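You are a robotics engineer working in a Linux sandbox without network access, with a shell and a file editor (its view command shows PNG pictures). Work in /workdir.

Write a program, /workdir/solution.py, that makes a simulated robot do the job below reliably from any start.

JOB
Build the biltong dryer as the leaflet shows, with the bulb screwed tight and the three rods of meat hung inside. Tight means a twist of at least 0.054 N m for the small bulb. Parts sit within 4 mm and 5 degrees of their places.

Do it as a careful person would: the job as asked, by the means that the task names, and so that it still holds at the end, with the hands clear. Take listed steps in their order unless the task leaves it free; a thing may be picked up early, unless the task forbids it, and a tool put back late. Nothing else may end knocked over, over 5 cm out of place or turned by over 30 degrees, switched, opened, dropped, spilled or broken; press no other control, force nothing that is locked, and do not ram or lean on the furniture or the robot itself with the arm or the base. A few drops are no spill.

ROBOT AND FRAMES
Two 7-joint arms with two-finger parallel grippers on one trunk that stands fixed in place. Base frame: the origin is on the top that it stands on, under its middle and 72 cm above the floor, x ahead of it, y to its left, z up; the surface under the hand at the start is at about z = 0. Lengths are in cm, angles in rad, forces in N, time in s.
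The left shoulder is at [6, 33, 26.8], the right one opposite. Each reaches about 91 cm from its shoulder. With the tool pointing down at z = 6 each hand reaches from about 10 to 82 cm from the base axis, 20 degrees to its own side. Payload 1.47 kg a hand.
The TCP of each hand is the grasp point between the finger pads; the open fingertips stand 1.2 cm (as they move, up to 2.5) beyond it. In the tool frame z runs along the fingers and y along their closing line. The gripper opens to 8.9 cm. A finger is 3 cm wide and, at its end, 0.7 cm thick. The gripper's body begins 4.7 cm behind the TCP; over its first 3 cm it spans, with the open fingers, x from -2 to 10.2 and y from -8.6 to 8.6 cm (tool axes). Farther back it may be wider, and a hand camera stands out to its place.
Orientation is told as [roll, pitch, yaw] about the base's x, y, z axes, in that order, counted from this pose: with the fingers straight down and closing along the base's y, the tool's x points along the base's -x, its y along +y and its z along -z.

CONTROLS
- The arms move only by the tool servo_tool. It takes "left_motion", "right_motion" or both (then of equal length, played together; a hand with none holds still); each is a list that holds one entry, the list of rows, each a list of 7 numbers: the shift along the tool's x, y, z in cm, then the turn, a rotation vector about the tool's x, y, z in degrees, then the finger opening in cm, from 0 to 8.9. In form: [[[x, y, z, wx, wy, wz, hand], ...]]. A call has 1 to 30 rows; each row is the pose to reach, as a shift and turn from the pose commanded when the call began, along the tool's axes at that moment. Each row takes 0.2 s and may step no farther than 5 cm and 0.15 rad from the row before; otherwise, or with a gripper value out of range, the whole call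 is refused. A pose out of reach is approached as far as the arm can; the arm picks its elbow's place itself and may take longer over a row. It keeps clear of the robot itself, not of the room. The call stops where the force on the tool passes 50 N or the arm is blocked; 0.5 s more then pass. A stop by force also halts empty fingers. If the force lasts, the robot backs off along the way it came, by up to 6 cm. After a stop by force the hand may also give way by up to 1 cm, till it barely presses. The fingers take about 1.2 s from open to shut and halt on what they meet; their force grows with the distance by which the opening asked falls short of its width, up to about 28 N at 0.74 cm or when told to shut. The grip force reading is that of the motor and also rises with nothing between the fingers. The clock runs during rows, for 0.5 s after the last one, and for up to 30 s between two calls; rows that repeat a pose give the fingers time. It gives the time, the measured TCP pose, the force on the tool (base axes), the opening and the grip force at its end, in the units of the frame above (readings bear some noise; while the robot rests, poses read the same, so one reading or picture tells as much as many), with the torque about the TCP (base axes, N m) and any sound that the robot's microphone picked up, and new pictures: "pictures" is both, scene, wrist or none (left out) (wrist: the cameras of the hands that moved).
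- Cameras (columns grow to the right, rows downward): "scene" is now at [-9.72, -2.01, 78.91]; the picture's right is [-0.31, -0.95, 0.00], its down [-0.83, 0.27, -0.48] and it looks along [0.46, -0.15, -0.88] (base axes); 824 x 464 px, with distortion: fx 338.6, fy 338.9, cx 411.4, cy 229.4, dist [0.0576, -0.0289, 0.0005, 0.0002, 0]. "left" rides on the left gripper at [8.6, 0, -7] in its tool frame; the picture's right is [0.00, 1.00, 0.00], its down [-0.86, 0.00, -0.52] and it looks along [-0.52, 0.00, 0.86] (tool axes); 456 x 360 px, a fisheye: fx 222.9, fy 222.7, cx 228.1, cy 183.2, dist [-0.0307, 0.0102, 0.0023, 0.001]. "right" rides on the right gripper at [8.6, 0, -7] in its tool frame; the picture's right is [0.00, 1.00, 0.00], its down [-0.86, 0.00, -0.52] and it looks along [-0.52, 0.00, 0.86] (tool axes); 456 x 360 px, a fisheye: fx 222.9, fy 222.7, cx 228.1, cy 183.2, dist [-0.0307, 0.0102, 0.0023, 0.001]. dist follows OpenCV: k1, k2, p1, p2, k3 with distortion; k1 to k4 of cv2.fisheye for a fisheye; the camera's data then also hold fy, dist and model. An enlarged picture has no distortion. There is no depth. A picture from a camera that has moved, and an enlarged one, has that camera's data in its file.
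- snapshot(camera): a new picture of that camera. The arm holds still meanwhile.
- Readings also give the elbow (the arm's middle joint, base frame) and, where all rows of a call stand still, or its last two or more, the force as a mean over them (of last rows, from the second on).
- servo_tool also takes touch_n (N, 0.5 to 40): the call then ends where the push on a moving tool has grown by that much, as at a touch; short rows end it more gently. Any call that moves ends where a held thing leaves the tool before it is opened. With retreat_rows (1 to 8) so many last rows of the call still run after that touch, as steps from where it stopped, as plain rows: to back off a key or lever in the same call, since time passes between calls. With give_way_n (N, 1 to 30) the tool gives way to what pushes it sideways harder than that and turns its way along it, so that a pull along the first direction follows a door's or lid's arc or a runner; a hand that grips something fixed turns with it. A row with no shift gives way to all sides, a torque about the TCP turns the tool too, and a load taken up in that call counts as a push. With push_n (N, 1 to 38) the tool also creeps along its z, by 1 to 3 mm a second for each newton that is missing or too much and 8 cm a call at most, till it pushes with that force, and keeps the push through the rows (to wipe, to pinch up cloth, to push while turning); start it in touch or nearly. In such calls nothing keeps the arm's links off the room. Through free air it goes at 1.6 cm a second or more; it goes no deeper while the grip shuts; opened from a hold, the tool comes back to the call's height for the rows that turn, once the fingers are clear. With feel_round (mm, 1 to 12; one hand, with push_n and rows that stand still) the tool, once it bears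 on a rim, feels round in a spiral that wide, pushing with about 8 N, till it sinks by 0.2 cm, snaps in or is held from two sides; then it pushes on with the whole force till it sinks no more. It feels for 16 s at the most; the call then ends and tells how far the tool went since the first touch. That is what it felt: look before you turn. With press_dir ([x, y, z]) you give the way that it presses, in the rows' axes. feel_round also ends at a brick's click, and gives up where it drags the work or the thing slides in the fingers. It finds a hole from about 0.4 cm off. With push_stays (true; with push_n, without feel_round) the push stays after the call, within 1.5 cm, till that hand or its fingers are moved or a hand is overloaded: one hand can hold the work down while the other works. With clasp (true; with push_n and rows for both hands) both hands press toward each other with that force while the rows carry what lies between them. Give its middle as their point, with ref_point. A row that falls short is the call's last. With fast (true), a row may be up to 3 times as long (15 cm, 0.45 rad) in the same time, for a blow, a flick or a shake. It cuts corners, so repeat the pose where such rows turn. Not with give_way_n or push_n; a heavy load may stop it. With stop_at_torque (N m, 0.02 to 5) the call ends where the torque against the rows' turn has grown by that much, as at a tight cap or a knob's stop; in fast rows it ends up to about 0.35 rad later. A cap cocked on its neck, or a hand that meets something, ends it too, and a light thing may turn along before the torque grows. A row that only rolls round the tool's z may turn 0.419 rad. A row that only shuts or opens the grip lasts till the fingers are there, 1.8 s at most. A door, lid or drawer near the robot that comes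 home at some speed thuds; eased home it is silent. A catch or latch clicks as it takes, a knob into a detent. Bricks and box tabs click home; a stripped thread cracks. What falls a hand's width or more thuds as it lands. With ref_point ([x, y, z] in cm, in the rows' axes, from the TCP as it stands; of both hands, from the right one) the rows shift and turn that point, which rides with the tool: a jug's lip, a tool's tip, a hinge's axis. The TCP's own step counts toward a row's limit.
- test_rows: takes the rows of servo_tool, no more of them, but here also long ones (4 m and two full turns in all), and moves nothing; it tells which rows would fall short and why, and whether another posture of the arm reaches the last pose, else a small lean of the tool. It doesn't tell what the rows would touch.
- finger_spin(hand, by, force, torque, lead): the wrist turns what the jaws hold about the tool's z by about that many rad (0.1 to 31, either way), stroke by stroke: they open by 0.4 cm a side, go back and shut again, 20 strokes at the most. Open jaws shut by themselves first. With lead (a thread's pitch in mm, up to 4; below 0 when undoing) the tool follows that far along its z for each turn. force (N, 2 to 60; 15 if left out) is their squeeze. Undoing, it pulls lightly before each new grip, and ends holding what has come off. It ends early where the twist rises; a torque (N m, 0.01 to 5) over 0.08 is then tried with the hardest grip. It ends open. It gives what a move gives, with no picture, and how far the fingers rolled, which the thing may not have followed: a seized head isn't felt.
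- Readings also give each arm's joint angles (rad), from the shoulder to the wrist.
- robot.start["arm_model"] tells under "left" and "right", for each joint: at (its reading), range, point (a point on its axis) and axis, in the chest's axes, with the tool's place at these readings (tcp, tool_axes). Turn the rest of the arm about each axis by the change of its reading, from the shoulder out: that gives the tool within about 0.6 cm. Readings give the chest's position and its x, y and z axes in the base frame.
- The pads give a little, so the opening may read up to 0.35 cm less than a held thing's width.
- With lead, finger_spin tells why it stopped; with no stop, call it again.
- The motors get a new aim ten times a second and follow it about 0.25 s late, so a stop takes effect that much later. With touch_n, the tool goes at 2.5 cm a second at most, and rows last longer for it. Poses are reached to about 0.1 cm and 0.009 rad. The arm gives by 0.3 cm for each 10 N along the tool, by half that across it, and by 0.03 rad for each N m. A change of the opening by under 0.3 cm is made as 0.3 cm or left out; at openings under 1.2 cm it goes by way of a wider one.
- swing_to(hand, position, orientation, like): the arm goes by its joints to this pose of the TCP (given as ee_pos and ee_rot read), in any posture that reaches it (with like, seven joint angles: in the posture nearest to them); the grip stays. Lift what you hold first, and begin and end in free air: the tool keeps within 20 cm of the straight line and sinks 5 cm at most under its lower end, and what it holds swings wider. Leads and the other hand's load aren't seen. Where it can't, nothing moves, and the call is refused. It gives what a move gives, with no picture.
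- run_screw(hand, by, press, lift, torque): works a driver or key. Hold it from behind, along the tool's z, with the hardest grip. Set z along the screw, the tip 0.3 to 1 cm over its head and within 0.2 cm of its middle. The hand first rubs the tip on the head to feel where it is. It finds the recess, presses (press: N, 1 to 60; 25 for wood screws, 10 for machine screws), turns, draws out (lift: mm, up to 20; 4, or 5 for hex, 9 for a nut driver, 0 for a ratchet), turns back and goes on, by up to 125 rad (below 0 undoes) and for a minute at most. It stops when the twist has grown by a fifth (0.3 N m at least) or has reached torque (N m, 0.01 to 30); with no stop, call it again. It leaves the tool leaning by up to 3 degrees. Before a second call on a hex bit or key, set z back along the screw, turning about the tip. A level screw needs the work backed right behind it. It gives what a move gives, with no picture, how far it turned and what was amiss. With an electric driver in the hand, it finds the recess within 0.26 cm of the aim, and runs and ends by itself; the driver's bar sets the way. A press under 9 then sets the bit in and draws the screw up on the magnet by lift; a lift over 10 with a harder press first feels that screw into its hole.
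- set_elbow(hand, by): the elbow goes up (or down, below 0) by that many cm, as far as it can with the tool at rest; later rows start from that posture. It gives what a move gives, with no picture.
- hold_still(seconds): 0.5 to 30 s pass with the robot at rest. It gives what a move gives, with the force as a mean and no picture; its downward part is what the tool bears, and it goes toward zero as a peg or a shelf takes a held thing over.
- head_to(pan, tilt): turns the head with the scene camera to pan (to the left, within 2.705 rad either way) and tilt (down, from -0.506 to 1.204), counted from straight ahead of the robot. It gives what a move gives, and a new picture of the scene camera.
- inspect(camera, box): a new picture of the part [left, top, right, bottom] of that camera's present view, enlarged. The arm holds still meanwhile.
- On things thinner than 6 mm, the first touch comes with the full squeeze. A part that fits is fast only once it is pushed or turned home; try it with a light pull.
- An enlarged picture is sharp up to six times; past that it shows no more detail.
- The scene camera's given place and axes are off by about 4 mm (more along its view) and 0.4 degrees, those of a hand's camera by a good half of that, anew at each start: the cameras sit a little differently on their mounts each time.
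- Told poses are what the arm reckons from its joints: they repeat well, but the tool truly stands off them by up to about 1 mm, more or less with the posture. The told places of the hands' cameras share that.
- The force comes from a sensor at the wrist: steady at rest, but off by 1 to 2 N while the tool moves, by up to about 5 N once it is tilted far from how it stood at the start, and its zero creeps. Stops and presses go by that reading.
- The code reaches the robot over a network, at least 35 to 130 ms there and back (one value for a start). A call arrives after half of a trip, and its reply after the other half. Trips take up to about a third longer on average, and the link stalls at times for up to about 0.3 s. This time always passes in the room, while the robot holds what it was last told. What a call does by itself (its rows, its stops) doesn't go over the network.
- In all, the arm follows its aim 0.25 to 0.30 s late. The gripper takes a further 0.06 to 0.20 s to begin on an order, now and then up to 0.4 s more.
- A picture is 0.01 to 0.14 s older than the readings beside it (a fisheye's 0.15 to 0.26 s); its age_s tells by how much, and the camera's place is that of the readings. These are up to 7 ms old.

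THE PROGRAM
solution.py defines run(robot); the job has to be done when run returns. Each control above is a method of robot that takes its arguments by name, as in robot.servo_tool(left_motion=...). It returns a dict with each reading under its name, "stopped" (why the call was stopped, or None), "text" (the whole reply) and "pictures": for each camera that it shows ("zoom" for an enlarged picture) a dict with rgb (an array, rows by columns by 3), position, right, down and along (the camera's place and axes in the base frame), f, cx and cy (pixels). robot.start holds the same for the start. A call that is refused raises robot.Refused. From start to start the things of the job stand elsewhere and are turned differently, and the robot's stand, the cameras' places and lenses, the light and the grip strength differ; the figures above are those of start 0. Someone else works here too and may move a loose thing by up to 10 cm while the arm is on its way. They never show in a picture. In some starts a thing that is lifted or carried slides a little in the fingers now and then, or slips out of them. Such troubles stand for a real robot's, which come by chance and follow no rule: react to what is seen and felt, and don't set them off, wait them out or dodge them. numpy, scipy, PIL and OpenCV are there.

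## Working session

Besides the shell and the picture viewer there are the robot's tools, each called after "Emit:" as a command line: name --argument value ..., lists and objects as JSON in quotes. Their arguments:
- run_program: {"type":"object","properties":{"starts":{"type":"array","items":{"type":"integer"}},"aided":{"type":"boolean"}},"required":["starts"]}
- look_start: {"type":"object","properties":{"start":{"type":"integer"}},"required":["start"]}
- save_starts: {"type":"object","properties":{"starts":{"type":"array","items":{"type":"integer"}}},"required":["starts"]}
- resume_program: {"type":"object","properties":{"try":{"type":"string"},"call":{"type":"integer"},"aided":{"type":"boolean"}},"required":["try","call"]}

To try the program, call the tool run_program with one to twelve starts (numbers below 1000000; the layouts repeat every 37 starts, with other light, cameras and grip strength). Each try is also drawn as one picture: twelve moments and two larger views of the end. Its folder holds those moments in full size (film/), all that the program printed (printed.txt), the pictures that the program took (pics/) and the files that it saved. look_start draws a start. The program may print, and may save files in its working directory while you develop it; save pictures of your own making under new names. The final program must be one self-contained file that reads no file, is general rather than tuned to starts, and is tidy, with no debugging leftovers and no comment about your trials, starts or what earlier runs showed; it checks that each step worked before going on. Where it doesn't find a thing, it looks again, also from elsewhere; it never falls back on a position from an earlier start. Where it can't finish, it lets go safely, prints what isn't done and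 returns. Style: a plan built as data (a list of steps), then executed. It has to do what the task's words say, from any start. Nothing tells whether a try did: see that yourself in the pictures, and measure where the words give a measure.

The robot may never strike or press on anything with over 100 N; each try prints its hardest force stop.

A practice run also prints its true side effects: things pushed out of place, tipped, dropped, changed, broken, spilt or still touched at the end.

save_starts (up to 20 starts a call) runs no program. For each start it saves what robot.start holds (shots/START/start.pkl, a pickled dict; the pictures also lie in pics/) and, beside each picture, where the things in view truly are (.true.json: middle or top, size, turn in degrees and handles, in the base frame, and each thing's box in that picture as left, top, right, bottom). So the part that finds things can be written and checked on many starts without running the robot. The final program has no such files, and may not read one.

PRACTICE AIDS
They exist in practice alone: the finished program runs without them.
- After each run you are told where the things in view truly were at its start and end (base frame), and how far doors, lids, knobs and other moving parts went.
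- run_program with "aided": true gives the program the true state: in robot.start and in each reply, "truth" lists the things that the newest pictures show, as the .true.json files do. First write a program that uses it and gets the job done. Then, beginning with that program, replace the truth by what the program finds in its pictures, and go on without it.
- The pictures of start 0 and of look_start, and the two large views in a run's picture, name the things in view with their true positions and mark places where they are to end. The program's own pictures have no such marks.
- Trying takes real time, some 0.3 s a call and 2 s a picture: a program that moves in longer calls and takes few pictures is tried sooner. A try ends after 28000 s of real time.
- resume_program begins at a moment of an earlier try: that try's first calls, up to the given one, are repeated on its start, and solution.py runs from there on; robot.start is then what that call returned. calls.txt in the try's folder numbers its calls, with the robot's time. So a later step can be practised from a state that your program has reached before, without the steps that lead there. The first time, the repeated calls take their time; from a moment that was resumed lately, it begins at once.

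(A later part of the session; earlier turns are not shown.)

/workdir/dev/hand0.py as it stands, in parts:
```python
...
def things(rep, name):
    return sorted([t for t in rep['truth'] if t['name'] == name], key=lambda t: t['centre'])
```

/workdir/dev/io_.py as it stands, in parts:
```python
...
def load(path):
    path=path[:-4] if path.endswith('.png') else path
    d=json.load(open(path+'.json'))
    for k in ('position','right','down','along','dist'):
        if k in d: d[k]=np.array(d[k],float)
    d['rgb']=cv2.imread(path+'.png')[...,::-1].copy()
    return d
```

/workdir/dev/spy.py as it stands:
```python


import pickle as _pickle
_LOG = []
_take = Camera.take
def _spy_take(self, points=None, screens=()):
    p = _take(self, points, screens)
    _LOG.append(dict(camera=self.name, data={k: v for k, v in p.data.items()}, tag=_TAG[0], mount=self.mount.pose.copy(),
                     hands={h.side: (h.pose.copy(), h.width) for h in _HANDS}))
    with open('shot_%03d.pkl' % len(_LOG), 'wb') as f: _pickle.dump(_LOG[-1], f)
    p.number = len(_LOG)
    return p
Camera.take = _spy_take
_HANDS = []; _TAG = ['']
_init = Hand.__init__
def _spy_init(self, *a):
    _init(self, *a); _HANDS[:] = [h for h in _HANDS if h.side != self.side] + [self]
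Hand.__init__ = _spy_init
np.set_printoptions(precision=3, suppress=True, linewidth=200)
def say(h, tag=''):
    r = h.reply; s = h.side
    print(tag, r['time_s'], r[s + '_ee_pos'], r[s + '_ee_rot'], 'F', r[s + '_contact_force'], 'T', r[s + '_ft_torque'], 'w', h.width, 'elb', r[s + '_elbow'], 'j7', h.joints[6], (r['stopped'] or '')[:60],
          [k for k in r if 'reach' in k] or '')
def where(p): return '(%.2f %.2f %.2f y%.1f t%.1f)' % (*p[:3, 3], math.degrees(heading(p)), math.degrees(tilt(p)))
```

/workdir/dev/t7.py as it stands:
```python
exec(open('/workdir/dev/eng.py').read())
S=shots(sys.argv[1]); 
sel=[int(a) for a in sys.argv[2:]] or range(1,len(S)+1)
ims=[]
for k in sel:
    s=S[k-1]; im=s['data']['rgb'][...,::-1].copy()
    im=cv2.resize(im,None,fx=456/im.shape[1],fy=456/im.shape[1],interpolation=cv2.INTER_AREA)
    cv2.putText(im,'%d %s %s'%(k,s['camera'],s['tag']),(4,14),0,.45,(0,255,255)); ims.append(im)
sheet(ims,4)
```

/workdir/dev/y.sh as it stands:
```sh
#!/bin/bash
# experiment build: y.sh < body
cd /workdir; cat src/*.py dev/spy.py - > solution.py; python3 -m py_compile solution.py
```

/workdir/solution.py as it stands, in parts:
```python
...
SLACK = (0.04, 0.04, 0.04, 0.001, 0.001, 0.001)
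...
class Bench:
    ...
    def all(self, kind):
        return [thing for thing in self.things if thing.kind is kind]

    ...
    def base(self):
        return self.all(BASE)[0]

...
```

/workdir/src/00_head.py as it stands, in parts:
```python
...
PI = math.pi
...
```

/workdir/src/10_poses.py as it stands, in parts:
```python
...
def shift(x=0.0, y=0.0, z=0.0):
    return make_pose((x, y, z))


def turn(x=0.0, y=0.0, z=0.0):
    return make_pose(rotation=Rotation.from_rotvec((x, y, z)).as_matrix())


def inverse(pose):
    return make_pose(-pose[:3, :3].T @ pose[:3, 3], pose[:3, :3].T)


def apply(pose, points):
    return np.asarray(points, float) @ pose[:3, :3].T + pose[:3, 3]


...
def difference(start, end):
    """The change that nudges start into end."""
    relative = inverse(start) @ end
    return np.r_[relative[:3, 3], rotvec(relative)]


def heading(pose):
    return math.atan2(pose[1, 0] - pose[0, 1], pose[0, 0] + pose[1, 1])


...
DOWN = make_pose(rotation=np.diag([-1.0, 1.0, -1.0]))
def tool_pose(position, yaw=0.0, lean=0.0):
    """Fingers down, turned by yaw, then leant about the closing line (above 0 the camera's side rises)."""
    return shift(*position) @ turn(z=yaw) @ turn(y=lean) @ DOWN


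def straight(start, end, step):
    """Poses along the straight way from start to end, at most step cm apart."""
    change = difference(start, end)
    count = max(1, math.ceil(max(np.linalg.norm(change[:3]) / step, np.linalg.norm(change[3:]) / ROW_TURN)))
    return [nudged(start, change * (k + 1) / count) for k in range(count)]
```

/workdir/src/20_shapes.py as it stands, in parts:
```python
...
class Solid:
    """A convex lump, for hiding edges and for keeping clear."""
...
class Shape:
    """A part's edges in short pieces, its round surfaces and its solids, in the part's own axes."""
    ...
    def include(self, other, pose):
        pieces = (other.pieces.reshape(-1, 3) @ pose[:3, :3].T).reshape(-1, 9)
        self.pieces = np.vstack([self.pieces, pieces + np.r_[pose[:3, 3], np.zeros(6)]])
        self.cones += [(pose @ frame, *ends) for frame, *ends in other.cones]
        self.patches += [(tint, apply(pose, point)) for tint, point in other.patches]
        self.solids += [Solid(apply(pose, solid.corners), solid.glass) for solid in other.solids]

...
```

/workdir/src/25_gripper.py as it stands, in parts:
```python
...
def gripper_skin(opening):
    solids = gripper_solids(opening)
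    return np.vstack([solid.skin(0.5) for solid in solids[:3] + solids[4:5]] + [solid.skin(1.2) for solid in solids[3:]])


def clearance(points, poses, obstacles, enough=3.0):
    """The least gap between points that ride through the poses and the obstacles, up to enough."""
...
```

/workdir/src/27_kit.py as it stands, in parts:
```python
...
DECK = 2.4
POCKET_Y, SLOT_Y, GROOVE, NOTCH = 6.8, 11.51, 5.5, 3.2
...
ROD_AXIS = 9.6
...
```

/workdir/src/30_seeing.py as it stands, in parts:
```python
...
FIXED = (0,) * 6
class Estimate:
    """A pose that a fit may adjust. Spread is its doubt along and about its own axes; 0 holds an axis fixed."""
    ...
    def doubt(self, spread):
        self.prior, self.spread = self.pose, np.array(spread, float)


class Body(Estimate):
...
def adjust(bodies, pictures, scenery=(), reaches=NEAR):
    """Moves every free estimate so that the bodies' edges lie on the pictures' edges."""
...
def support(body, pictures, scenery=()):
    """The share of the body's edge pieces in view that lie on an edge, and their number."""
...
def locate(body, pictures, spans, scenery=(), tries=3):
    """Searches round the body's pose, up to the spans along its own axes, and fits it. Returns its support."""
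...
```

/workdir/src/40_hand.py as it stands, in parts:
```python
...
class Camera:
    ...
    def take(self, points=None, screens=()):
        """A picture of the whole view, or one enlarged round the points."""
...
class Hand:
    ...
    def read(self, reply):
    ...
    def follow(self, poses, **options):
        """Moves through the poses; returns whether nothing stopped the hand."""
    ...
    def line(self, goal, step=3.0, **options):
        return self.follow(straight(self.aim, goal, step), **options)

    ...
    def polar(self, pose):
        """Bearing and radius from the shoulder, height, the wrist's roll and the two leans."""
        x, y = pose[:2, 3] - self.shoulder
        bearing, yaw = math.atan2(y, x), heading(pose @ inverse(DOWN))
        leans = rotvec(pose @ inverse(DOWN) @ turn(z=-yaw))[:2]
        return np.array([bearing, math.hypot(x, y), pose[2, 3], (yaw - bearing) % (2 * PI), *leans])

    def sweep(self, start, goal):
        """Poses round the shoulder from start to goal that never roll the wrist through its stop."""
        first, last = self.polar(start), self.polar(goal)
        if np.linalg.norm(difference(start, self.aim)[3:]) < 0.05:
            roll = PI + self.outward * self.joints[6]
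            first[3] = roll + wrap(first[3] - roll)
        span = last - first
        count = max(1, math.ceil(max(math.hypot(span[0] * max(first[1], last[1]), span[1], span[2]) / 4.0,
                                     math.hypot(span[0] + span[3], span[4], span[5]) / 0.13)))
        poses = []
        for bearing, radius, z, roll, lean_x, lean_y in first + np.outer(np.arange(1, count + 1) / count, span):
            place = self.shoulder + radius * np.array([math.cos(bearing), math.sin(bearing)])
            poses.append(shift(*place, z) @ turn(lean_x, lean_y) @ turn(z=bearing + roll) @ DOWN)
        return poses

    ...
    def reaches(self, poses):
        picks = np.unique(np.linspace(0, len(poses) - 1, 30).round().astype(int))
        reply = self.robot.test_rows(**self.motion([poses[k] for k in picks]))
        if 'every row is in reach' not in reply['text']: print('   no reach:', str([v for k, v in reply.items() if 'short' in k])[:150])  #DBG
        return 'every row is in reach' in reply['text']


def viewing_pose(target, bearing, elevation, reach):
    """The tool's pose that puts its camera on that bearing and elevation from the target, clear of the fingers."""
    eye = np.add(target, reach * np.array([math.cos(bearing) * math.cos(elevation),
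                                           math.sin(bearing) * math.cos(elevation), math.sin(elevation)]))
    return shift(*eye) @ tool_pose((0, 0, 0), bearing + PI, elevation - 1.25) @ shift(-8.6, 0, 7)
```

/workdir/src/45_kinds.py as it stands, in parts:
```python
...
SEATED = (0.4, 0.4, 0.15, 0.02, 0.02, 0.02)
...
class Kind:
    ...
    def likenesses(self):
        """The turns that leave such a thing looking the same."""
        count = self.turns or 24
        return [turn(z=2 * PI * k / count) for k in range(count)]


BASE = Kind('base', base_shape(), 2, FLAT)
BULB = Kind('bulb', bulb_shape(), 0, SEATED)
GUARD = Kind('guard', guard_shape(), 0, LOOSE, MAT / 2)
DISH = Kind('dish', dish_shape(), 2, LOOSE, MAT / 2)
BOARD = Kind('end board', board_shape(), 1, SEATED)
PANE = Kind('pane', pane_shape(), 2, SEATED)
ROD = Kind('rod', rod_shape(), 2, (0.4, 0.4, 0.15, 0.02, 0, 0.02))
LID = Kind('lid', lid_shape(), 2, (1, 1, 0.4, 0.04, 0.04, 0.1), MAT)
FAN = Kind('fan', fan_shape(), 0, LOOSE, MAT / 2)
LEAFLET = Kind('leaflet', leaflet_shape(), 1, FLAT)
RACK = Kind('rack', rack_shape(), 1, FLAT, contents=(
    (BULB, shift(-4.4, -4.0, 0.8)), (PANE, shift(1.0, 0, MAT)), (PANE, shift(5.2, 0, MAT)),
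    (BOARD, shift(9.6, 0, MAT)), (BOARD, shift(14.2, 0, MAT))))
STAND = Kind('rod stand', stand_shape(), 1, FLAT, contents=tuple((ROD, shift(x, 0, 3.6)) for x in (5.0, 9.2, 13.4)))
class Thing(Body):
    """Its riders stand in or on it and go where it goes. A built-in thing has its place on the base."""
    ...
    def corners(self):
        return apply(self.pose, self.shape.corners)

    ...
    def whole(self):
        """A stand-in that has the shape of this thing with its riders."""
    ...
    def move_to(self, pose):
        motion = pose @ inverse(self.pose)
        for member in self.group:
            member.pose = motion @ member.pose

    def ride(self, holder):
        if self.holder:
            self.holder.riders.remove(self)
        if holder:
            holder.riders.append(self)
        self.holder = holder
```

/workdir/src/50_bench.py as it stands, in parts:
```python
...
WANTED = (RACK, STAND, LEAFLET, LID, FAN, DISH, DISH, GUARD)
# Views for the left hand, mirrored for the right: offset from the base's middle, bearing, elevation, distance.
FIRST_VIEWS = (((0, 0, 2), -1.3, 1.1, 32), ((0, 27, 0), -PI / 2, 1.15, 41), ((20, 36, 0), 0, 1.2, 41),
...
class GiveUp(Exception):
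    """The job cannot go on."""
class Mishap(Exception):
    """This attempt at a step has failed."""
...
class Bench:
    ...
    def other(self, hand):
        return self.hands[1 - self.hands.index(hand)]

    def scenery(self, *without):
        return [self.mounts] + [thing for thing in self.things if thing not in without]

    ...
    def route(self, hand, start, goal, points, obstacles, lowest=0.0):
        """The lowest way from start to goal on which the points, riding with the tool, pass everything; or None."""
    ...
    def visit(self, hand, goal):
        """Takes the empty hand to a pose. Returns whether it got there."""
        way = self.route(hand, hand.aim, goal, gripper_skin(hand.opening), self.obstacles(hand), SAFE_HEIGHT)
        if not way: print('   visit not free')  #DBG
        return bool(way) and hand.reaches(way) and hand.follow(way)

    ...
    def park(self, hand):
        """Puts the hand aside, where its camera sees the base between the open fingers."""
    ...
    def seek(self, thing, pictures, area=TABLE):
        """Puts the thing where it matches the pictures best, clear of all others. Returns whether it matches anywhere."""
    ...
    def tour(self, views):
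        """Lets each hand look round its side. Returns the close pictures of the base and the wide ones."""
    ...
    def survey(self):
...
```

```bash
cd /workdir && python3 - <<'E'
p='/workdir/src/40_hand.py'; s=open(p).read()
s=s.replace('''        if np.linalg.norm(difference(start, self.aim)[3:]) < 0.05:
''','''        if np.linalg.norm(start[:2, 3] - self.aim[:2, 3]) < 12 and np.allclose(start[:3, :3], self.aim[:3, :3], atol=0.05):
''')
s=s.replace('''    def sweep(self''','''    def strain(self, pose):
        """How awkward a pose is for the wrist and the shoulder; infinite where it is hopeless."""
        roll = self.polar(pose)[3]
        radius = np.linalg.norm(apply(pose, (0, 0, -25))[:2] - self.shoulder)
        if min(roll, 2 * PI - roll) < 0.3 or not 19 < radius < 76:
            return math.inf
        return 1.5 * max(0.0, abs(roll - PI) - 2.1) + 0.15 * max(0.0, 26 - radius, radius - 68)

    def sweep(self''')
open(p,'w').write(s)
E
cat > src/55_plan.py <<'E'


# ---------------------------------------------------------------- the plan

@dataclass
class Hold:
    """Grips are (cost, the tool's pose in the part's axes); then the opening before, the width held, the opening after."""
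    grips: list
    opening: float
    width: float
    release: float


def grips_at(positions, yaws, leans=(0.0,)):
    return [(2 * abs(lean), tool_pose(position, yaw, lean)) for position in positions for yaw in yaws for lean in leans]


ALONG, ACROSS = (0, PI), (PI / 2, -PI / 2)
ALL_ROUND = np.arange(24) * PI / 12
LEANS = (0.0, 0.26, -0.26, 0.52, -0.52)
HOLDS = {
    BULB: Hold(grips_at([(0, 0, 5.45)], ALL_ROUND), 4.5, 2.56, 4.5),
    GUARD: Hold(grips_at([(0, 0, 6.0)], ALL_ROUND, LEANS), 7.2, 5.05, 6.5),
    DISH: Hold(grips_at([(0, 2.7, 3.7), (0, -2.7, 3.7)], ALONG, LEANS)
               + grips_at([(4.4, 0, 3.7), (-4.4, 0, 3.7)], ACROSS, LEANS[:3]), 2.6, 0.2, 1.6),
    BOARD: Hold(grips_at([(0, 0, 14.6)], ACROSS), 3.0, 1.18, 2.6),
    PANE: Hold(grips_at([(0, 0, 13.8)], ACROSS), 2.8, 0.8, 2.2),
    ROD: Hold([(abs(roll), shift(z=ROD_AXIS) @ turn(y=roll) @ grip) for roll in (0, 0.25, -0.25)
               for _, grip in grips_at([(0, 0, 1.8)], ACROSS)], 2.0, 0.8, 1.4),
    LID: Hold(grips_at([(0, 0, 4.1)], ALL_ROUND, LEANS), 7.4, 5.5, 7.0),
    FAN: Hold(grips_at([(0, 0, 3.7)], ALL_ROUND, LEANS), 7.5, 5.55, 7.0),
}


@dataclass
class Step:
    """place is the part's pose on the base. Over it, the part comes among others at the height entry, and meets
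    what takes it at the height mouth. guide is the kind of part that takes it, if that is not the base."""
    name: str
    kind: Kind
    place: np.ndarray
    entry: float
    mouth: float
    guide: Kind = None
    twist: float = 0.0


PLAN = [
    Step('screw in the bulb', BULB, shift(z=3.1), 1.3, 1.3, twist=0.075),
    Step('set the guard over the bulb', GUARD, shift(z=DECK), 5.8, 0.6),
    Step('set the left dish in its pocket', DISH, shift(0, POCKET_Y, 1.4), 1.0, 1.0),
    Step('set the right dish in its pocket', DISH, shift(0, -POCKET_Y, 1.4), 1.0, 1.0),
    Step('stand the left end board in its slot', BOARD, shift(0, SLOT_Y, 1.0) @ turn(z=PI / 2), 3.0, 1.4),
    Step('stand the right end board in its slot', BOARD, shift(0, -SLOT_Y, 1.0) @ turn(z=-PI / 2), 3.0, 1.4),
    Step('slide the far pane down its grooves', PANE, shift(GROOVE, 0, DECK), 13.4, 13.4, BOARD),
    Step('slide the near pane down its grooves', PANE, shift(-GROOVE, 0, DECK), 13.4, 13.4, BOARD),
    Step('hang the middle rod in its notches', ROD, shift(0, 0, 5.2), 10.6, 1.4, BOARD),
    Step('hang the far rod in its notches', ROD, shift(NOTCH, 0, 5.2), 10.6, 1.4, BOARD),
    Step('hang the near rod in its notches', ROD, shift(-NOTCH, 0, 5.2), 10.6, 1.4, BOARD),
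    Step('put on the lid', LID, shift(z=15.1), 0.7, 0.7, BOARD),
    Step('set the fan in the collar', FAN, shift(z=16.95), 1.35, 1.35, LID),
]
E
cat > src/60_build.py <<'E'


# ---------------------------------------------------------------- building

HOVER = 8.0
TOUCH = 4.0
SURE = 0.5
HELD = (0.5, 0.04, 0.5, 0.01, 0.1, 0.01)
ATTEMPTS = 5


@dataclass
class Move:
    """grip is the tool's pose in the thing's axes; likeness is how the thing is to be turned in its place."""
    step: Step
    thing: Thing
    hand: Hand
    grip: np.ndarray
    likeness: np.ndarray

    @property
    def hold(self):
        return HOLDS[self.thing.kind]

    @property
    def taking(self):
        return self.thing.pose @ self.grip

    def bulk(self):
        """Points of the hand and its load, in the tool's axes."""
        return np.vstack([gripper_skin(self.hold.width), apply(inverse(self.grip), self.thing.shape.skin)])


class Builder(Bench):
    def guides(self, step):
        return [thing for thing in self.base.riders if thing.kind is step.guide]

    def goal(self, step):
        """The part's place, as the things that take it really stand."""
        guides = self.guides(step)
        if not guides:
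            return self.base.pose @ step.place
        x, _, z = step.place[:3, 3]
        ends = np.array([apply(guide.pose @ inverse(guide.place), (x, guide.place[1, 3], guide.place[2, 3] + guide.shape.corners[:, 2].max()))
                         for guide in guides])
        span = (ends[0] - ends[-1]) * np.sign(guides[0].place[1, 3])
        yaw = math.atan2(-span[0], span[1]) if len(guides) > 1 else heading(self.base.pose)
        return shift(*ends.mean(axis=0)[:2], self.base.pose[2, 3] + z) @ turn(z=yaw)

    def options(self, step, thing, hand):
        """The hand's ways to take the thing and to put it in, the easiest and roomiest first."""
        hold, goal, obstacles = HOLDS[thing.kind], self.goal(step), self.obstacles(hand, thing)
        known = {}

        def cost(pose, opening):
            key = (opening, *pose.round(2).ravel())
            if key not in known:
                known[key] = hand.strain(pose)
                if known[key] < math.inf:
                    poses = [pose] + [moved for back in (2, 5, HOVER) for moved in (pose @ shift(z=-back), shift(z=back) @ pose)]
                    gap = clearance(gripper_skin(opening), poses, obstacles, 1.5)
                    known[key] += 2 * (1.5 - gap) ** 2 if gap > -0.1 else math.inf
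            return known[key]

        rated = []
        for own_cost, grip in hold.grips:
            taking = thing.pose @ grip
            if cost(taking, hold.opening) < math.inf:
                costs = [(cost(goal @ likeness @ grip, hold.release) + 0.05 * abs(hand.polar(goal @ likeness @ grip)[3] - hand.polar(taking)[3]), likeness)
                         for likeness in thing.kind.likenesses()]
                for placing_cost, likeness in sorted(costs, key=lambda entry: entry[0])[:2]:
                    rated.append((own_cost + cost(taking, hold.opening) + placing_cost, Move(step, thing, hand, grip, likeness)))
        return [move for rating, move in sorted(rated, key=lambda entry: entry[0]) if rating < math.inf]

    def above(self, move, height):
        """The tool's pose that holds the part so high over its place."""
        return shift(z=height) @ self.goal(move.step) @ move.likeness @ move.grip

    def height(self, move):
        return (move.hand.pose @ inverse(move.grip))[2, 3] - self.goal(move.step)[2, 3]

    def carrying_way(self, move, start):
        return self.route(move.hand, start, self.above(move, move.step.entry + 1.2), move.bulk(), self.obstacles(move.hand, move.thing))

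    def choose(self, step, thing):
        """A move that the arm can make from beginning to end."""
        for hand in sorted(self.hands, key=lambda hand: hand.outward * (self.base.pose[1, 3] - thing.pose[1, 3])):
            self.park(self.other(hand))
            for move in self.options(step, thing, hand)[:20]:
                coming = self.route(hand, hand.aim, move.taking @ shift(z=-HOVER), gripper_skin(move.hold.opening), self.obstacles(hand))
                going = coming and self.carrying_way(move, move.taking)
                if going and hand.reaches(coming + [move.taking]) and hand.reaches(coming + [move.taking] + going + [self.above(move, 0)]):
                    return move, coming
                print('   option refused', bool(coming), bool(going), where(move.taking @ inverse(DOWN)))  #DBG
        raise GiveUp(f'neither hand can take the {thing.kind.name} to its place')

    def examine(self, thing, pictures, span):
        """Fits the thing to close pictures. Returns whether it is there."""
        seen = Thing(thing.kind, thing.pose)
        seen.doubt(thing.kind.doubt)
        share = locate(seen, pictures, (span, span, 0, 0, 0, 0), self.scenery(thing))
        print('   examine', thing.kind.name, '%.2f' % share, where(thing.pose), '->', where(seen.pose))  #DBG
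        if share > SURE:
            thing.pose = seen.pose
        return share > SURE

    def close_up(self, camera, *things):
        return self.take(camera, np.vstack([shifted for thing in things for shifted in (thing.corners - 1.0, thing.corners + 1.0)]))

    def find_again(self, thing, hand):
        """Looks for a thing that is not where it was: first from here, then from round about, then all over."""
        x, y = thing.pose[:2, 3]
        area = ((x - 15, x + 15), (y - 15, y + 15))
        pictures = [self.take(hand.camera), self.take(self.scene)]
        for bearing in (0, PI / 2, -PI / 2):
            if self.visit(hand, viewing_pose((x, y, 0), bearing, 1.2, 41)):
                pictures.append(self.take(hand.camera))
        if not (self.seek(thing, pictures, area) or self.seek(thing, self.tour(FIRST_VIEWS + MORE_VIEWS)[1])):
            raise GiveUp(f'the {thing.kind.name} is nowhere to be seen')

    def pick_up(self, step, thing):
        move, coming = self.choose(step, thing)
        hand, hold = move.hand, move.hold
        print('  take', hand.side, where(move.taking @ inverse(DOWN)), 'put', where(self.above(move, 0) @ inverse(DOWN)))  #DBG
        hand.opening = hold.opening
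        if not hand.follow(coming):
            raise Mishap('the hand was stopped on its way')
        pictures = []
        for back in (3.5, 0.0):
            pictures.append(self.close_up(hand.camera, thing))
            if not self.examine(thing, pictures[-1:], 1.0):
                hand.line(hand.aim @ shift(z=-3.5))
                self.find_again(thing.holder or thing, hand)
                raise Mishap(f'the {thing.kind.name} was not where it had been')
            if len(pictures) > 1:
                self.examine(thing, pictures, 0.0)
            if not hand.line(move.taking @ shift(z=-back), 0.5, touch_n=TOUCH):
                say(hand, '   touch')  #DBG
                hand.line(hand.aim @ shift(z=-HOVER))
                raise Mishap('the fingers met something')
        hand.grip(0.0)
        say(hand, '   gripped')  #DBG
        if abs(hand.width - hold.width) > 0.35:
            hand.grip(hold.opening)
            hand.line(hand.aim @ shift(z=-HOVER))
            raise Mishap(f'the fingers missed the {thing.kind.name}')
        thing.ride(None)
        return move

    def carry(self, move, poses, **options):
        """Moves the hand with its load. Returns whether nothing stopped it."""
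        hand = move.hand
        free = hand.follow(poses, **options)
        if not free: say(hand, '   stop')  #DBG
        if 'left' in (hand.reply['stopped'] or '').replace('left hand', '') or hand.width < move.hold.width - 0.4:
            raise Mishap(f'the {move.thing.kind.name} slipped from the fingers')
        move.thing.pose = hand.pose @ inverse(move.grip)
        return free

    def bring(self, move, height, step=1.0, touch=TOUCH):
        return self.carry(move, straight(move.hand.aim, self.above(move, height), step), touch_n=touch)

    def watch(self, hand, *things):
        """Close pictures of the things from all three cameras."""
        pictures = [self.close_up(camera, *things) for camera in (hand.camera, self.other(hand).camera, self.scene)]
        for picture in pictures:
            picture.slack = Estimate(np.eye(4), SLACK)
        return pictures

    def sight(self, move):
        """Measures where the base stands, how the guides lean, and how the part sits in the fingers."""
        hand, thing, guides = move.hand, move.thing, self.guides(move.step)
        pictures = self.watch(hand, thing, *(guides or [self.base]))
        dryer, rest = self.base.whole(), self.scenery(*self.base.group)
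        share = locate(dryer, pictures, (0.6, 0.6, 0, 0, 0, 0), rest, 1)
        self.base.move_to(dryer.pose)
        held = Body(Shape(), hand.pose, HELD)
        held.shape.include(thing.shape, inverse(move.grip))
        own = locate(held, pictures, (1.2, 0, 1.2, 0, 0.2, 0), self.scenery(thing))
        for guide in guides:
            guide.doubt(SEATED)
        self.base.doubt((0.05, 0.05, 0.02, 0.001, 0.001, 0.003))
        adjust([held, self.base, *guides], pictures, self.scenery(thing, self.base, *guides))
        print('   sight base %.2f' % share, where(self.base.pose), 'held %.2f' % own, difference(hand.pose, held.pose), ['%.2f' % support(held, [p], self.scenery(thing))[0] for p in pictures], [where(g.pose) for g in guides], pictures[0].number)  #DBG
        thing.pose = held.pose @ inverse(move.grip)
        move.grip = inverse(thing.pose) @ hand.pose
        if not thing.kind.turns:
            move.likeness = turn(z=heading(thing.pose) - heading(self.goal(move.step)))

    def put_in(self, move):
        step, hand = move.step, move.hand
        way = self.carrying_way(move, hand.aim)
        if not way or not self.carry(move, way):
            raise Mishap('the way to the dryer was blocked')
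        self.sight(move)
        if step.entry > step.mouth + 2:
            self.bring(move, step.entry + 0.5)
            self.bring(move, step.mouth + 1.2)
            self.sight(move)
        for _ in range(4):
            self.bring(move, step.mouth + 0.5)
            say(hand, '   over mouth'); print('     err', difference(self.above(move, step.mouth + 0.5), hand.pose))  #DBG
            self.bring(move, -0.3, 0.25)
            print('   lowered to %.2f' % self.height(move))  #DBG
            if self.height(move) < (0.3 if not step.twist else 1.1):
                return
            self.carry(move, straight(hand.aim, shift(z=step.mouth + 0.8 - self.height(move)) @ hand.aim, 1.0))
            self.sight(move)
        raise GiveUp(f'the {move.thing.kind.name} does not go in')

    def screw(self, move):
        hand = move.hand
        for _ in range(3):
            hand.read(self.robot.finger_spin(hand=hand.side, by=25, torque=move.step.twist, lead=2.8))
            hand.aim = hand.pose
            print(hand.reply['text'])  #DBG
            break

    def let_go(self, move):
        hand = move.hand
        hand.grip(move.hold.release)
        hand.line(hand.aim @ shift(z=-4), 1.0)
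        hand.line(shift(z=5) @ hand.aim)

    def check(self, move):
        thing, goal = move.thing, self.goal(move.step) @ move.likeness
        thing.pose = goal
        self.examine(thing, self.watch(move.hand, thing), 0.5)
        print('   placed', difference(goal, thing.pose))  #DBG
        thing.place = move.step.place @ move.likeness
        thing.ride(self.base)

    def perform(self, step):
        for _ in range(ATTEMPTS):
            thing = next(thing for thing in self.all(step.kind) if thing.place is None)
            try:
                move = self.pick_up(step, thing)
                self.put_in(move)
                if step.twist:
                    self.screw(move)
                self.let_go(move)
                self.check(move)
                return
            except Mishap as mishap:
                print(f'{step.name}: {mishap}')
        raise GiveUp('too many attempts have failed')
E
cat > dev/body.py <<'E'
FIRST, LAST, STATE = %s, %s, %r
class _Counter:
    def __init__(s, robot): s._r = robot; s.n = 0; s.start = robot.start; s.Refused = robot.Refused
    def __getattr__(s, k):
        f = getattr(s._r, k)
        def g(**kw):
            s.n += 1; return f(**kw)
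        return g
def _dump(b, name):
    import sys
    ids = {id(t): k for k, t in enumerate(b.things)}
    st = dict(things=[(t.kind.name, t.pose, t.place, ids.get(id(t.holder))) for t in b.things], room=[s.corners for s in b.room], calls=b.robot.n, start=b.robot.start,
              mounts=[c.mount.pose for c in (b.scene, b.hands[0].camera, b.hands[1].camera)], hands=[(h.aim, h.opening, h.reply) for h in b.hands])
    _pickle.dump(st, open(name, 'wb'))
def _load(robot, name):
    st = _pickle.load(open(name, 'rb')); robot.start = st['start']; robot.n = st['calls']; b = Builder(robot)
    kinds = {k.name: k for k in (BASE, BULB, GUARD, DISH, BOARD, PANE, ROD, LID, FAN, LEAFLET, RACK, STAND)}
    for n, pose, place, _ in st['things']:
        t = Thing(kinds[n], pose); t.riders = []; t.place = place; b.things.append(t)
    for t, (_, _, _, h) in zip(b.things, st['things']):
        if h is not None: t.ride(b.things[h])
    b.base = b.all(BASE)[0]; b.room = [Solid(c) for c in st['room']]
    for c, m in zip((b.scene, b.hands[0].camera, b.hands[1].camera), st['mounts']): c.mount.pose = m; c.mount.doubt(FIXED)
    for h, (aim, op, rep) in zip(b.hands, st['hands']): h.aim, h.opening = aim, op; h.read(rep)
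    return b
def run(robot):
    import time
    robot = _Counter(robot)
    if STATE: b = _load(robot, '/workdir/runs/' + STATE + '/state_%%02d.pkl' %% FIRST)
    else:
        b = Builder(robot); b.survey()
        for t in b.things: print(t.kind.name, where(t.pose))
    for k in range(FIRST, LAST):
        _dump(b, 'state_%%02d.pkl' %% k); print('== step', k, PLAN[k].name, 'calls', robot.n, 'cpu %%.0f' %% time.process_time()); _TAG[0] = str(k)
        b.perform(PLAN[k])
    _dump(b, 'state_%%02d.pkl' %% LAST); print('== end calls', robot.n)
E
cat > dev/z.sh <<'E'
#!/bin/bash
# step build: z.sh FIRST LAST [run folder to resume from]
cd /workdir; python3 -c "import sys;print(open('dev/body.py').read()%($1,$2,'$3'))" | dev/y.sh
if [ -n "$3" ]; then python3 -c "import pickle;print('resume at call',pickle.load(open('runs/$3/state_%02d.pkl'%$1,'rb'))['calls'])"; fi
E
chmod +x dev/z.sh; dev/z.sh 0 2; head -5 runs/014_start0/calls.txt; tail -3 runs/014_start0/calls.txt
```

```text
1 0.1 s snapshot
2 1.6 s test_rows
3 8.3 s servo_tool
4 9.9 s servo_tool
5 10.1 s test_rows
37 51.1 s inspect
38 51.2 s inspect
39 51.4 s snapshot
```

Emit:
run_program --starts '[0]'

```text
start 0: the program ran to its end; ended at 237 s after 93 calls; force stops 0; side effects: none; picture: runs/015_start0/film.png
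truly, at the start (base frame, cm): dryer base middle [31.0, -13.5, 2.2], turned -90.0 degrees; bulb guard middle [14.9, 19.5, 3.3], turned 173.0 degrees; drip dish middle [19.7, 35.7, 1.7], turned -165.0 degrees; end board middle [48.1, 23.0, 8.1], turned 180.0 degrees; window pane middle [39.5, 23.0, 7.4], turned -90.0 degrees; drip dish middle [32.5, 38.8, 1.8], turned 174.0 degrees; end board middle [52.7, 23.0, 8.1], turned 180.0 degrees; window pane middle [43.7, 23.0, 7.4], turned -90.0 degrees; rod of biltong middle [44.6, -51.1, 8.6], turned -88.0 degrees; rod of biltong middle [48.8, -51.0, 8.6], turned -88.0 degrees; rod of biltong middle [53.0, -50.8, 8.6], turned -88.0 degrees; dryer lid middle [23.8, -55.3, 2.3], turned -5.0 degrees; round fan middle [25.5, 16.0, 2.2], turned -90.0 degrees; small bulb middle [34.1, 19.0, 3.3], turned -90.0 degrees; biltong dryer leaflet middle [53.3, -14.1, 13.3], turned -89.0 degrees; panel rack middle [38.5, 23.0, 1.6], turned -90.0 degrees
truly, at the end (base frame, cm): dryer base middle [31.0, -13.4, 2.2], turned -90.0 degrees; bulb guard middle [31.2, -13.3, 5.7], turned 174.0 degrees; drip dish middle [19.7, 35.7, 1.7], turned -165.0 degrees; end board middle [48.1, 23.0, 8.1], turned 180.0 degrees; window pane middle [39.5, 23.0, 7.4], turned -90.0 degrees; drip dish middle [32.5, 38.9, 1.8], turned 174.0 degrees; end board middle [52.7, 23.0, 8.1], turned 180.0 degrees; window pane middle [43.7, 23.0, 7.4], turned -90.0 degrees; rod of biltong middle [44.6, -51.1, 8.6], turned -88.0 degrees; rod of biltong middle [48.8, -51.0, 8.6], turned -88.0 degrees; rod of biltong middle [53.0, -50.8, 8.6], turned -88.0 degrees; dryer lid middle [23.8, -55.3, 2.3], turned -5.0 degrees; round fan middle [25.5, 16.0, 2.2],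 turned -90.0 degrees; small bulb middle [31.2, -13.4, 5.6], turned 47.0 degrees; biltong dryer leaflet middle [53.3, -14.1, 13.3], turned -89.0 degrees; rod stand middle [39.6, -51.3, 7.1], turned -88.0 degrees
 0.0] w 2.56 elb [10.69, 17.7, 51.89] j7 -2.241 stopped in row 7 (left hand): the force on the tool changed  
   lowered to 0.71
time_s: 199.3
left_ee_pos: [31.3, -13.58, 8.63]
left_ee_rot: [-0.011, 0.045, -0.527]
left_contact_force: [0.6, -0.1, 0.7]
left_mean force: [0.14, -0.19, 0.14]
left_ft_torque: [0.04, 0.07, -0.02]
left_grip_width: 3.84
left_finger_force: 0.0
left_joint angles: [0.403, 0.518, 0.731, 1.925, -0.396, 0.89, -2.337]
left_elbow: [21.09, 22.8, 50.31]
right_ee_pos: [28.98, -48.93, 35.99]
right_ee_rot: [-0.003, -0.345, 1.513]
right_contact_force: [0.0, 0.0, -0.4]
right_mean force: [0.12, -0.1, -0.33]
right_ft_torque: [0.03, 0.0, -0.01]
right_grip_width: 8.88
right_finger_force: 0.1
right_joint angles: [0.138, -0.686, -0.656, 2.122, -0.068, 1.705, 1.246]
right_elbow: [-8.8, -38.31, 52.11]
chest position: [0.0, 0.01, 26.8]
chest axes: [[1.0, 0.0, 0.0], [0.0, 1.0, 0.0], [0.0, 0.0, 1.0]]
head pan, tilt: [-0.499, 1.0]
fingers rolled: 16.232
strokes: 6
   examine bulb 0.62 (31.18 -13.53 3.10 y-14.8 t0.0) -> (31.23 -13.39 3.09 y-14.8 t1.0)
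   placed [ 0.02   0.141 -0.011 -0.001 -0.017  0.   ]
== step 1 set the guard over the bulb calls 68 cpu 59
  take left (14.87 19.39 5.57 y119.9 t14.8) put (31.18 -13.52 8.40 y120.1 t14.9)
   examine guard 0.80 (14.82 19.35 -0.43 y0.0 t0.6) -> (14.95 19.24 -0.22 y0.0 t0.3)
   examine guard 0.80 (14.95 19.24 -0.22 y0.0 t0.3) -> (14.98 19.34 -0.19 y0.0 t0.2)
   examine guard 0.64 (14.98 19.34 -0.19 y0.0 t0.2) -> (14.98 19.33 -0.18 y0.0 t0.2)
   gripped 219.4 [14.96, 19.33, 5.81] [0.004, -0.256, 2.096] F [0.1, -0.5, 1.3] T [0.04, 0.02, 0.0] w 5.08 elb [-9.51, 36.79, 51.9] j7 -0.408  
   sight base 0.84 (31.16 -13.35 -0.02 y-0.0 t0.0) held 0.71 [-0.057 -0.04   0.073  0.001 -0.004 -0.   ] ['0.82', '0.65', '0.84'] [] 28
   sight base 0.89 (31.23 -13.40 -0.02 y-0.0 t0.0) held 0.73 [ 0.061 -0.    -0.046 -0.001  0.012  0.   ] ['0.84', '0.71', '0.73'] [] 31
   over mouth 230.8 [31.23, -13.39, 9.42] [0.0, -0.262, 2.096] F [0.4, -0.1, 0.3] T [0.0, 0.04, 0.01] w 5.08 elb [23.39, 19.9, 47.09] j7 0.312  
     err [ 0.017 -0.049  0.083  0.001  0.005 -0.   ]
   stop 233.1 [31.26, -13.41, 8.24] [0.005, -0.267, 2.095] F [0.4, -0.4, 1.3] T [0.03, 0.02, 0.01] w 5.08 elb [23.79, 19.59, 46.61] j7 0.312 stopped in row 6 (left hand): the force on the tool changed  
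   lowered to -0.16
   examine guard 0.84 (31.23 -13.40 2.38 y0.1 t0.0) -> (31.26 -13.39 2.27 y0.1 t0.1)
   placed [ 0.036  0.007 -0.106  0.003  0.    -0.   ]
== end calls 93
```

```bash
cd /workdir && grep -v "^left_\|^right_\|^chest" runs/015_start0/printed.txt | cut -c1-260 | head -80; python3 dev/t7.py 015_start0 $(seq 16 27)
```

```text
   cand base 0.07 0.40 (53.09 -35.08 0.00 y142.9 t0.0)
   cand base 0.07 0.30 (30.89 -37.05 0.00 y179.2 t0.0)
   cand base 0.06 0.33 (53.66 -29.61 0.00 y87.6 t0.0)
   cand base 0.05 0.28 (30.51 -37.01 0.00 y179.6 t0.0)
   cand base 0.19 0.63 (31.15 -13.96 -0.00 y0.1 t0.0)
   cand base 0.07 0.36 (52.93 -35.06 0.00 y143.6 t0.0)
   cand base 0.06 0.32 (31.03 -37.04 0.00 y-179.7 t0.0)
calib (31.25 -13.57 0.00 y0.0 t0.1) [('0.89', 0.06), ('0.88', 0.04), ('0.95', 0.02), ('0.84', 0.06), ('0.90', 0.06), ('0.97', 0.03), ('0.91', 0.0)]
   cand rack 0.29 0.60 (38.49 22.92 -0.21 y-0.1 t0.1)
   cand rack 0.11 0.37 (43.09 22.88 0.01 y0.2 t0.1)
   cand rack 0.10 0.36 (34.29 22.86 -0.19 y0.0 t0.1)
   cand rod stand 0.29 0.54 (39.74 -51.45 -0.02 y2.4 t0.2)
   cand rod stand 0.22 0.46 (58.12 -50.68 -0.01 y-177.6 t0.1)
   cand rod stand 0.16 0.40 (35.59 -51.39 0.04 y1.8 t0.0)
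   cand leaflet 0.22 0.56 (53.27 -14.21 0.04 y0.8 t0.1)
   cand leaflet 0.22 0.56 (53.28 -14.22 0.03 y0.7 t0.1)
   cand leaflet 0.18 0.41 (53.21 -5.23 -0.00 y-0.2 t0.1)
   cand lid 0.39 0.52 (23.80 -55.41 0.71 y85.2 t0.7)
   cand lid 0.17 0.28 (26.05 15.99 0.55 y17.3 t1.6)
   cand lid 0.10 0.28 (30.46 13.75 0.93 y0.2 t3.1)
   cand fan 0.45 0.52 (25.79 15.61 0.41 y0.0 t8.9)
   cand fan 0.17 0.30 (32.63 39.54 0.23 y0.1 t7.8)
   cand fan 0.14 0.34 (19.60 37.73 0.11 y-0.0 t7.3)
   cand dish 0.41 0.57 (32.42 38.94 0.10 y83.7 t5.5)
   cand dish 0.34 0.55 (19.60 35.83 -0.05 y107.6 t2.2)
   cand dish 0.16 0.43 (34.27 40.44 0.01 y175.2 t0.5)
   cand dish 0.34 0.55 (19.60 35.83 -0.05 y107.6 t2.2)
   cand dish 0.12 0.41 (17.80 36.83 0.29 y19.1 t1.5)
   cand dish 0.12 0.40 (30.76 40.75 0.55 y175.3 t11.1)
   cand guard 0.26 0.64 (14.82 19.35 -0.43 y0.0 t0.6)
   cand guard 0.15 0.28 (7.64 -2.40 0.63 y-0.0 t0.8)
   cand guard 0.09 0.34 (37.82 38.96 0.16 y-0.0 t3.7)
base (31.25 -13.57 0.00 y0.0 t0.1)
rack (38.49 22.92 -0.21 y-0.1 t0.1)
bulb (34.09 18.92 0.60 y-0.1 t0.1)
pane (39.49 22.92 0.49 y-0.1 t0.1)
pane (43.69 22.91 0.48 y-0.1 t0.1)
end board (48.09 22.90 0.48 y-0.1 t0.1)
end board (52.69 22.90 0.48 y-0.1 t0.1)
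rod stand (39.74 -51.45 -0.02 y2.4 t0.2)
rod (44.73 -51.23 3.58 y2.4 t0.2)
rod (48.93 -51.06 3.59 y2.4 t0.2)
rod (53.13 -50.88 3.59 y2.4 t0.2)
leaflet (53.28 -14.22 0.03 y0.7 t0.1)
lid (23.80 -55.41 0.71 y85.2 t0.7)
fan (25.79 15.61 0.41 y0.0 t8.9)
dish (32.42 38.94 0.10 y83.7 t5.5)
dish (19.60 35.83 -0.05 y107.6 t2.2)
guard (14.82 19.35 -0.43 y0.0 t0.6)
== step 0 screw in the bulb calls 46 cpu 56
  take left (34.09 18.93 6.05 y14.9 t0.1) put (31.24 -13.57 8.55 y0.0 t0.1)
   examine bulb 0.62 (34.09 18.92 0.60 y-0.1 t0.1) -> (33.98 18.92 0.62 y-0.1 t0.5)
   examine bulb 0.66 (33.98 18.92 0.62 y-0.1 t0.5) -> (34.00 18.95 0.70 y-0.1 t0.4)
   examine bulb 0.71 (34.00 18.95 0.70 y-0.1 t0.4) -> (33.93 18.91 0.80 y-0.1 t0.8)
   gripped 122.1 [33.83, 18.9, 6.23] [0.0, -0.012, 0.262] F [0.1, 0.2, 0.6] T [0.0, 0.01, -0.01] w 2.56 elb [17.5, 56.8, 40.39] j7 -1.525  
   sight base 0.88 (31.17 -13.53 0.00 y0.1 t0.0) held 0.64 [-0.035  0.003  0.222 -0.001 -0.052 -0.   ] ['0.84', '0.43', '0.56'] [] 20
   over mouth 129.7 [31.09, -13.53, 10.63] [-0.004, 0.049, 0.002] F [0.0, -0.1, 0.8] T [0.02, 0.0, 0.01] w 2.56 elb [10.48, 18.19, 52.21] j7 -2.236  
     err [ 0.067 -0.003 -0.052  0.003 -0.004  0.001]
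   stop 131.6 [31.18, -13.54, 9.48] [-0.004, 0.049, 0.004] F [0.3, -0.1, 0.8] T [0.02, 0.02, 0.0] w 2.56 elb [10.69, 17.7, 51.89] j7 -2.241 stopped in row 7 (left hand): the force on the tool changed  
   lowered to 0.71
time_s: 199.3
head pan, tilt: [-0.499, 1.0]
fingers rolled: 16.232
strokes: 6
   examine bulb 0.62 (31.18 -13.53 3.10 y-14.8 t0.0) -> (31.23 -13.39 3.09 y-14.8 t1.0)
   placed [ 0.02   0.141 -0.011 -0.001 -0.017  0.   ]
== step 1 set the guard over the bulb calls 68 cpu 59
  take left (14.87 19.39 5.57 y119.9 t14.8) put (31.18 -13.52 8.40 y120.1 t14.9)
   examine guard 0.80 (14.82 19.35 -0.43 y0.0 t0.6) -> (14.95 19.24 -0.22 y0.0 t0.3)
   examine guard 0.80 (14.95 19.24 -0.22 y0.0 t0.3) -> (14.98 19.34 -0.19 y0.0 t0.2)
   examine guard 0.64 (14.98 19.34 -0.19 y0.0 t0.2) -> (14.98 19.33 -0.18 y0.0 t0.2)
   gripped 219.4 [14.96, 19.33, 5.81] [0.004, -0.256, 2.096] F [0.1, -0.5, 1.3] T [0.04, 0.02, 0.0] w 5.08 elb [-9.51, 36.79, 51.9] j7 -0.408  
   sight base 0.84 (31.16 -13.35 -0.02 y-0.0 t0.0) held 0.71 [-0.057 -0.04   0.073  0.001 -0.004 -0.   ] ['0.82', '0.65', '0.84'] [] 28
   sight base 0.89 (31.23 -13.40 -0.02 y-0.0 t0.0) held 0.73 [ 0.061 -0.    -0.046 -0.001  0.012  0.   ] ['0.84', '0.71', '0.73'] [] 31
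   over mouth 230.8 [31.23, -13.39, 9.42] [0.0, -0.262, 2.096] F [0.4, -0.1, 0.3] T [0.0, 0.04, 0.01] w 5.08 elb [23.39, 19.9, 47.09] j7 0.312  
     err [ 0.017 -0.049  0.083  0.001  0.005 -0.   ]
   stop 233.1 [31.26, -13.41, 8.24] [0.005, -0.267, 2.095] F [0.4, -0.4, 1.3] T [0.03, 0.02, 0.01] w 5.08 elb [23.79, 19.59, 46.61] j7 0.312 stopped in row 6 (left hand): the force on the tool changed  
   lowered to -0.16
   examine guard 0.84 (31.23 -13.40 2.38 y0.1 t0.0) -> (31.26 -13.39 2.27 y0.1 t0.1)
   placed [ 0.036  0.007 -0.106  0.003  0.    -0.   ]
```

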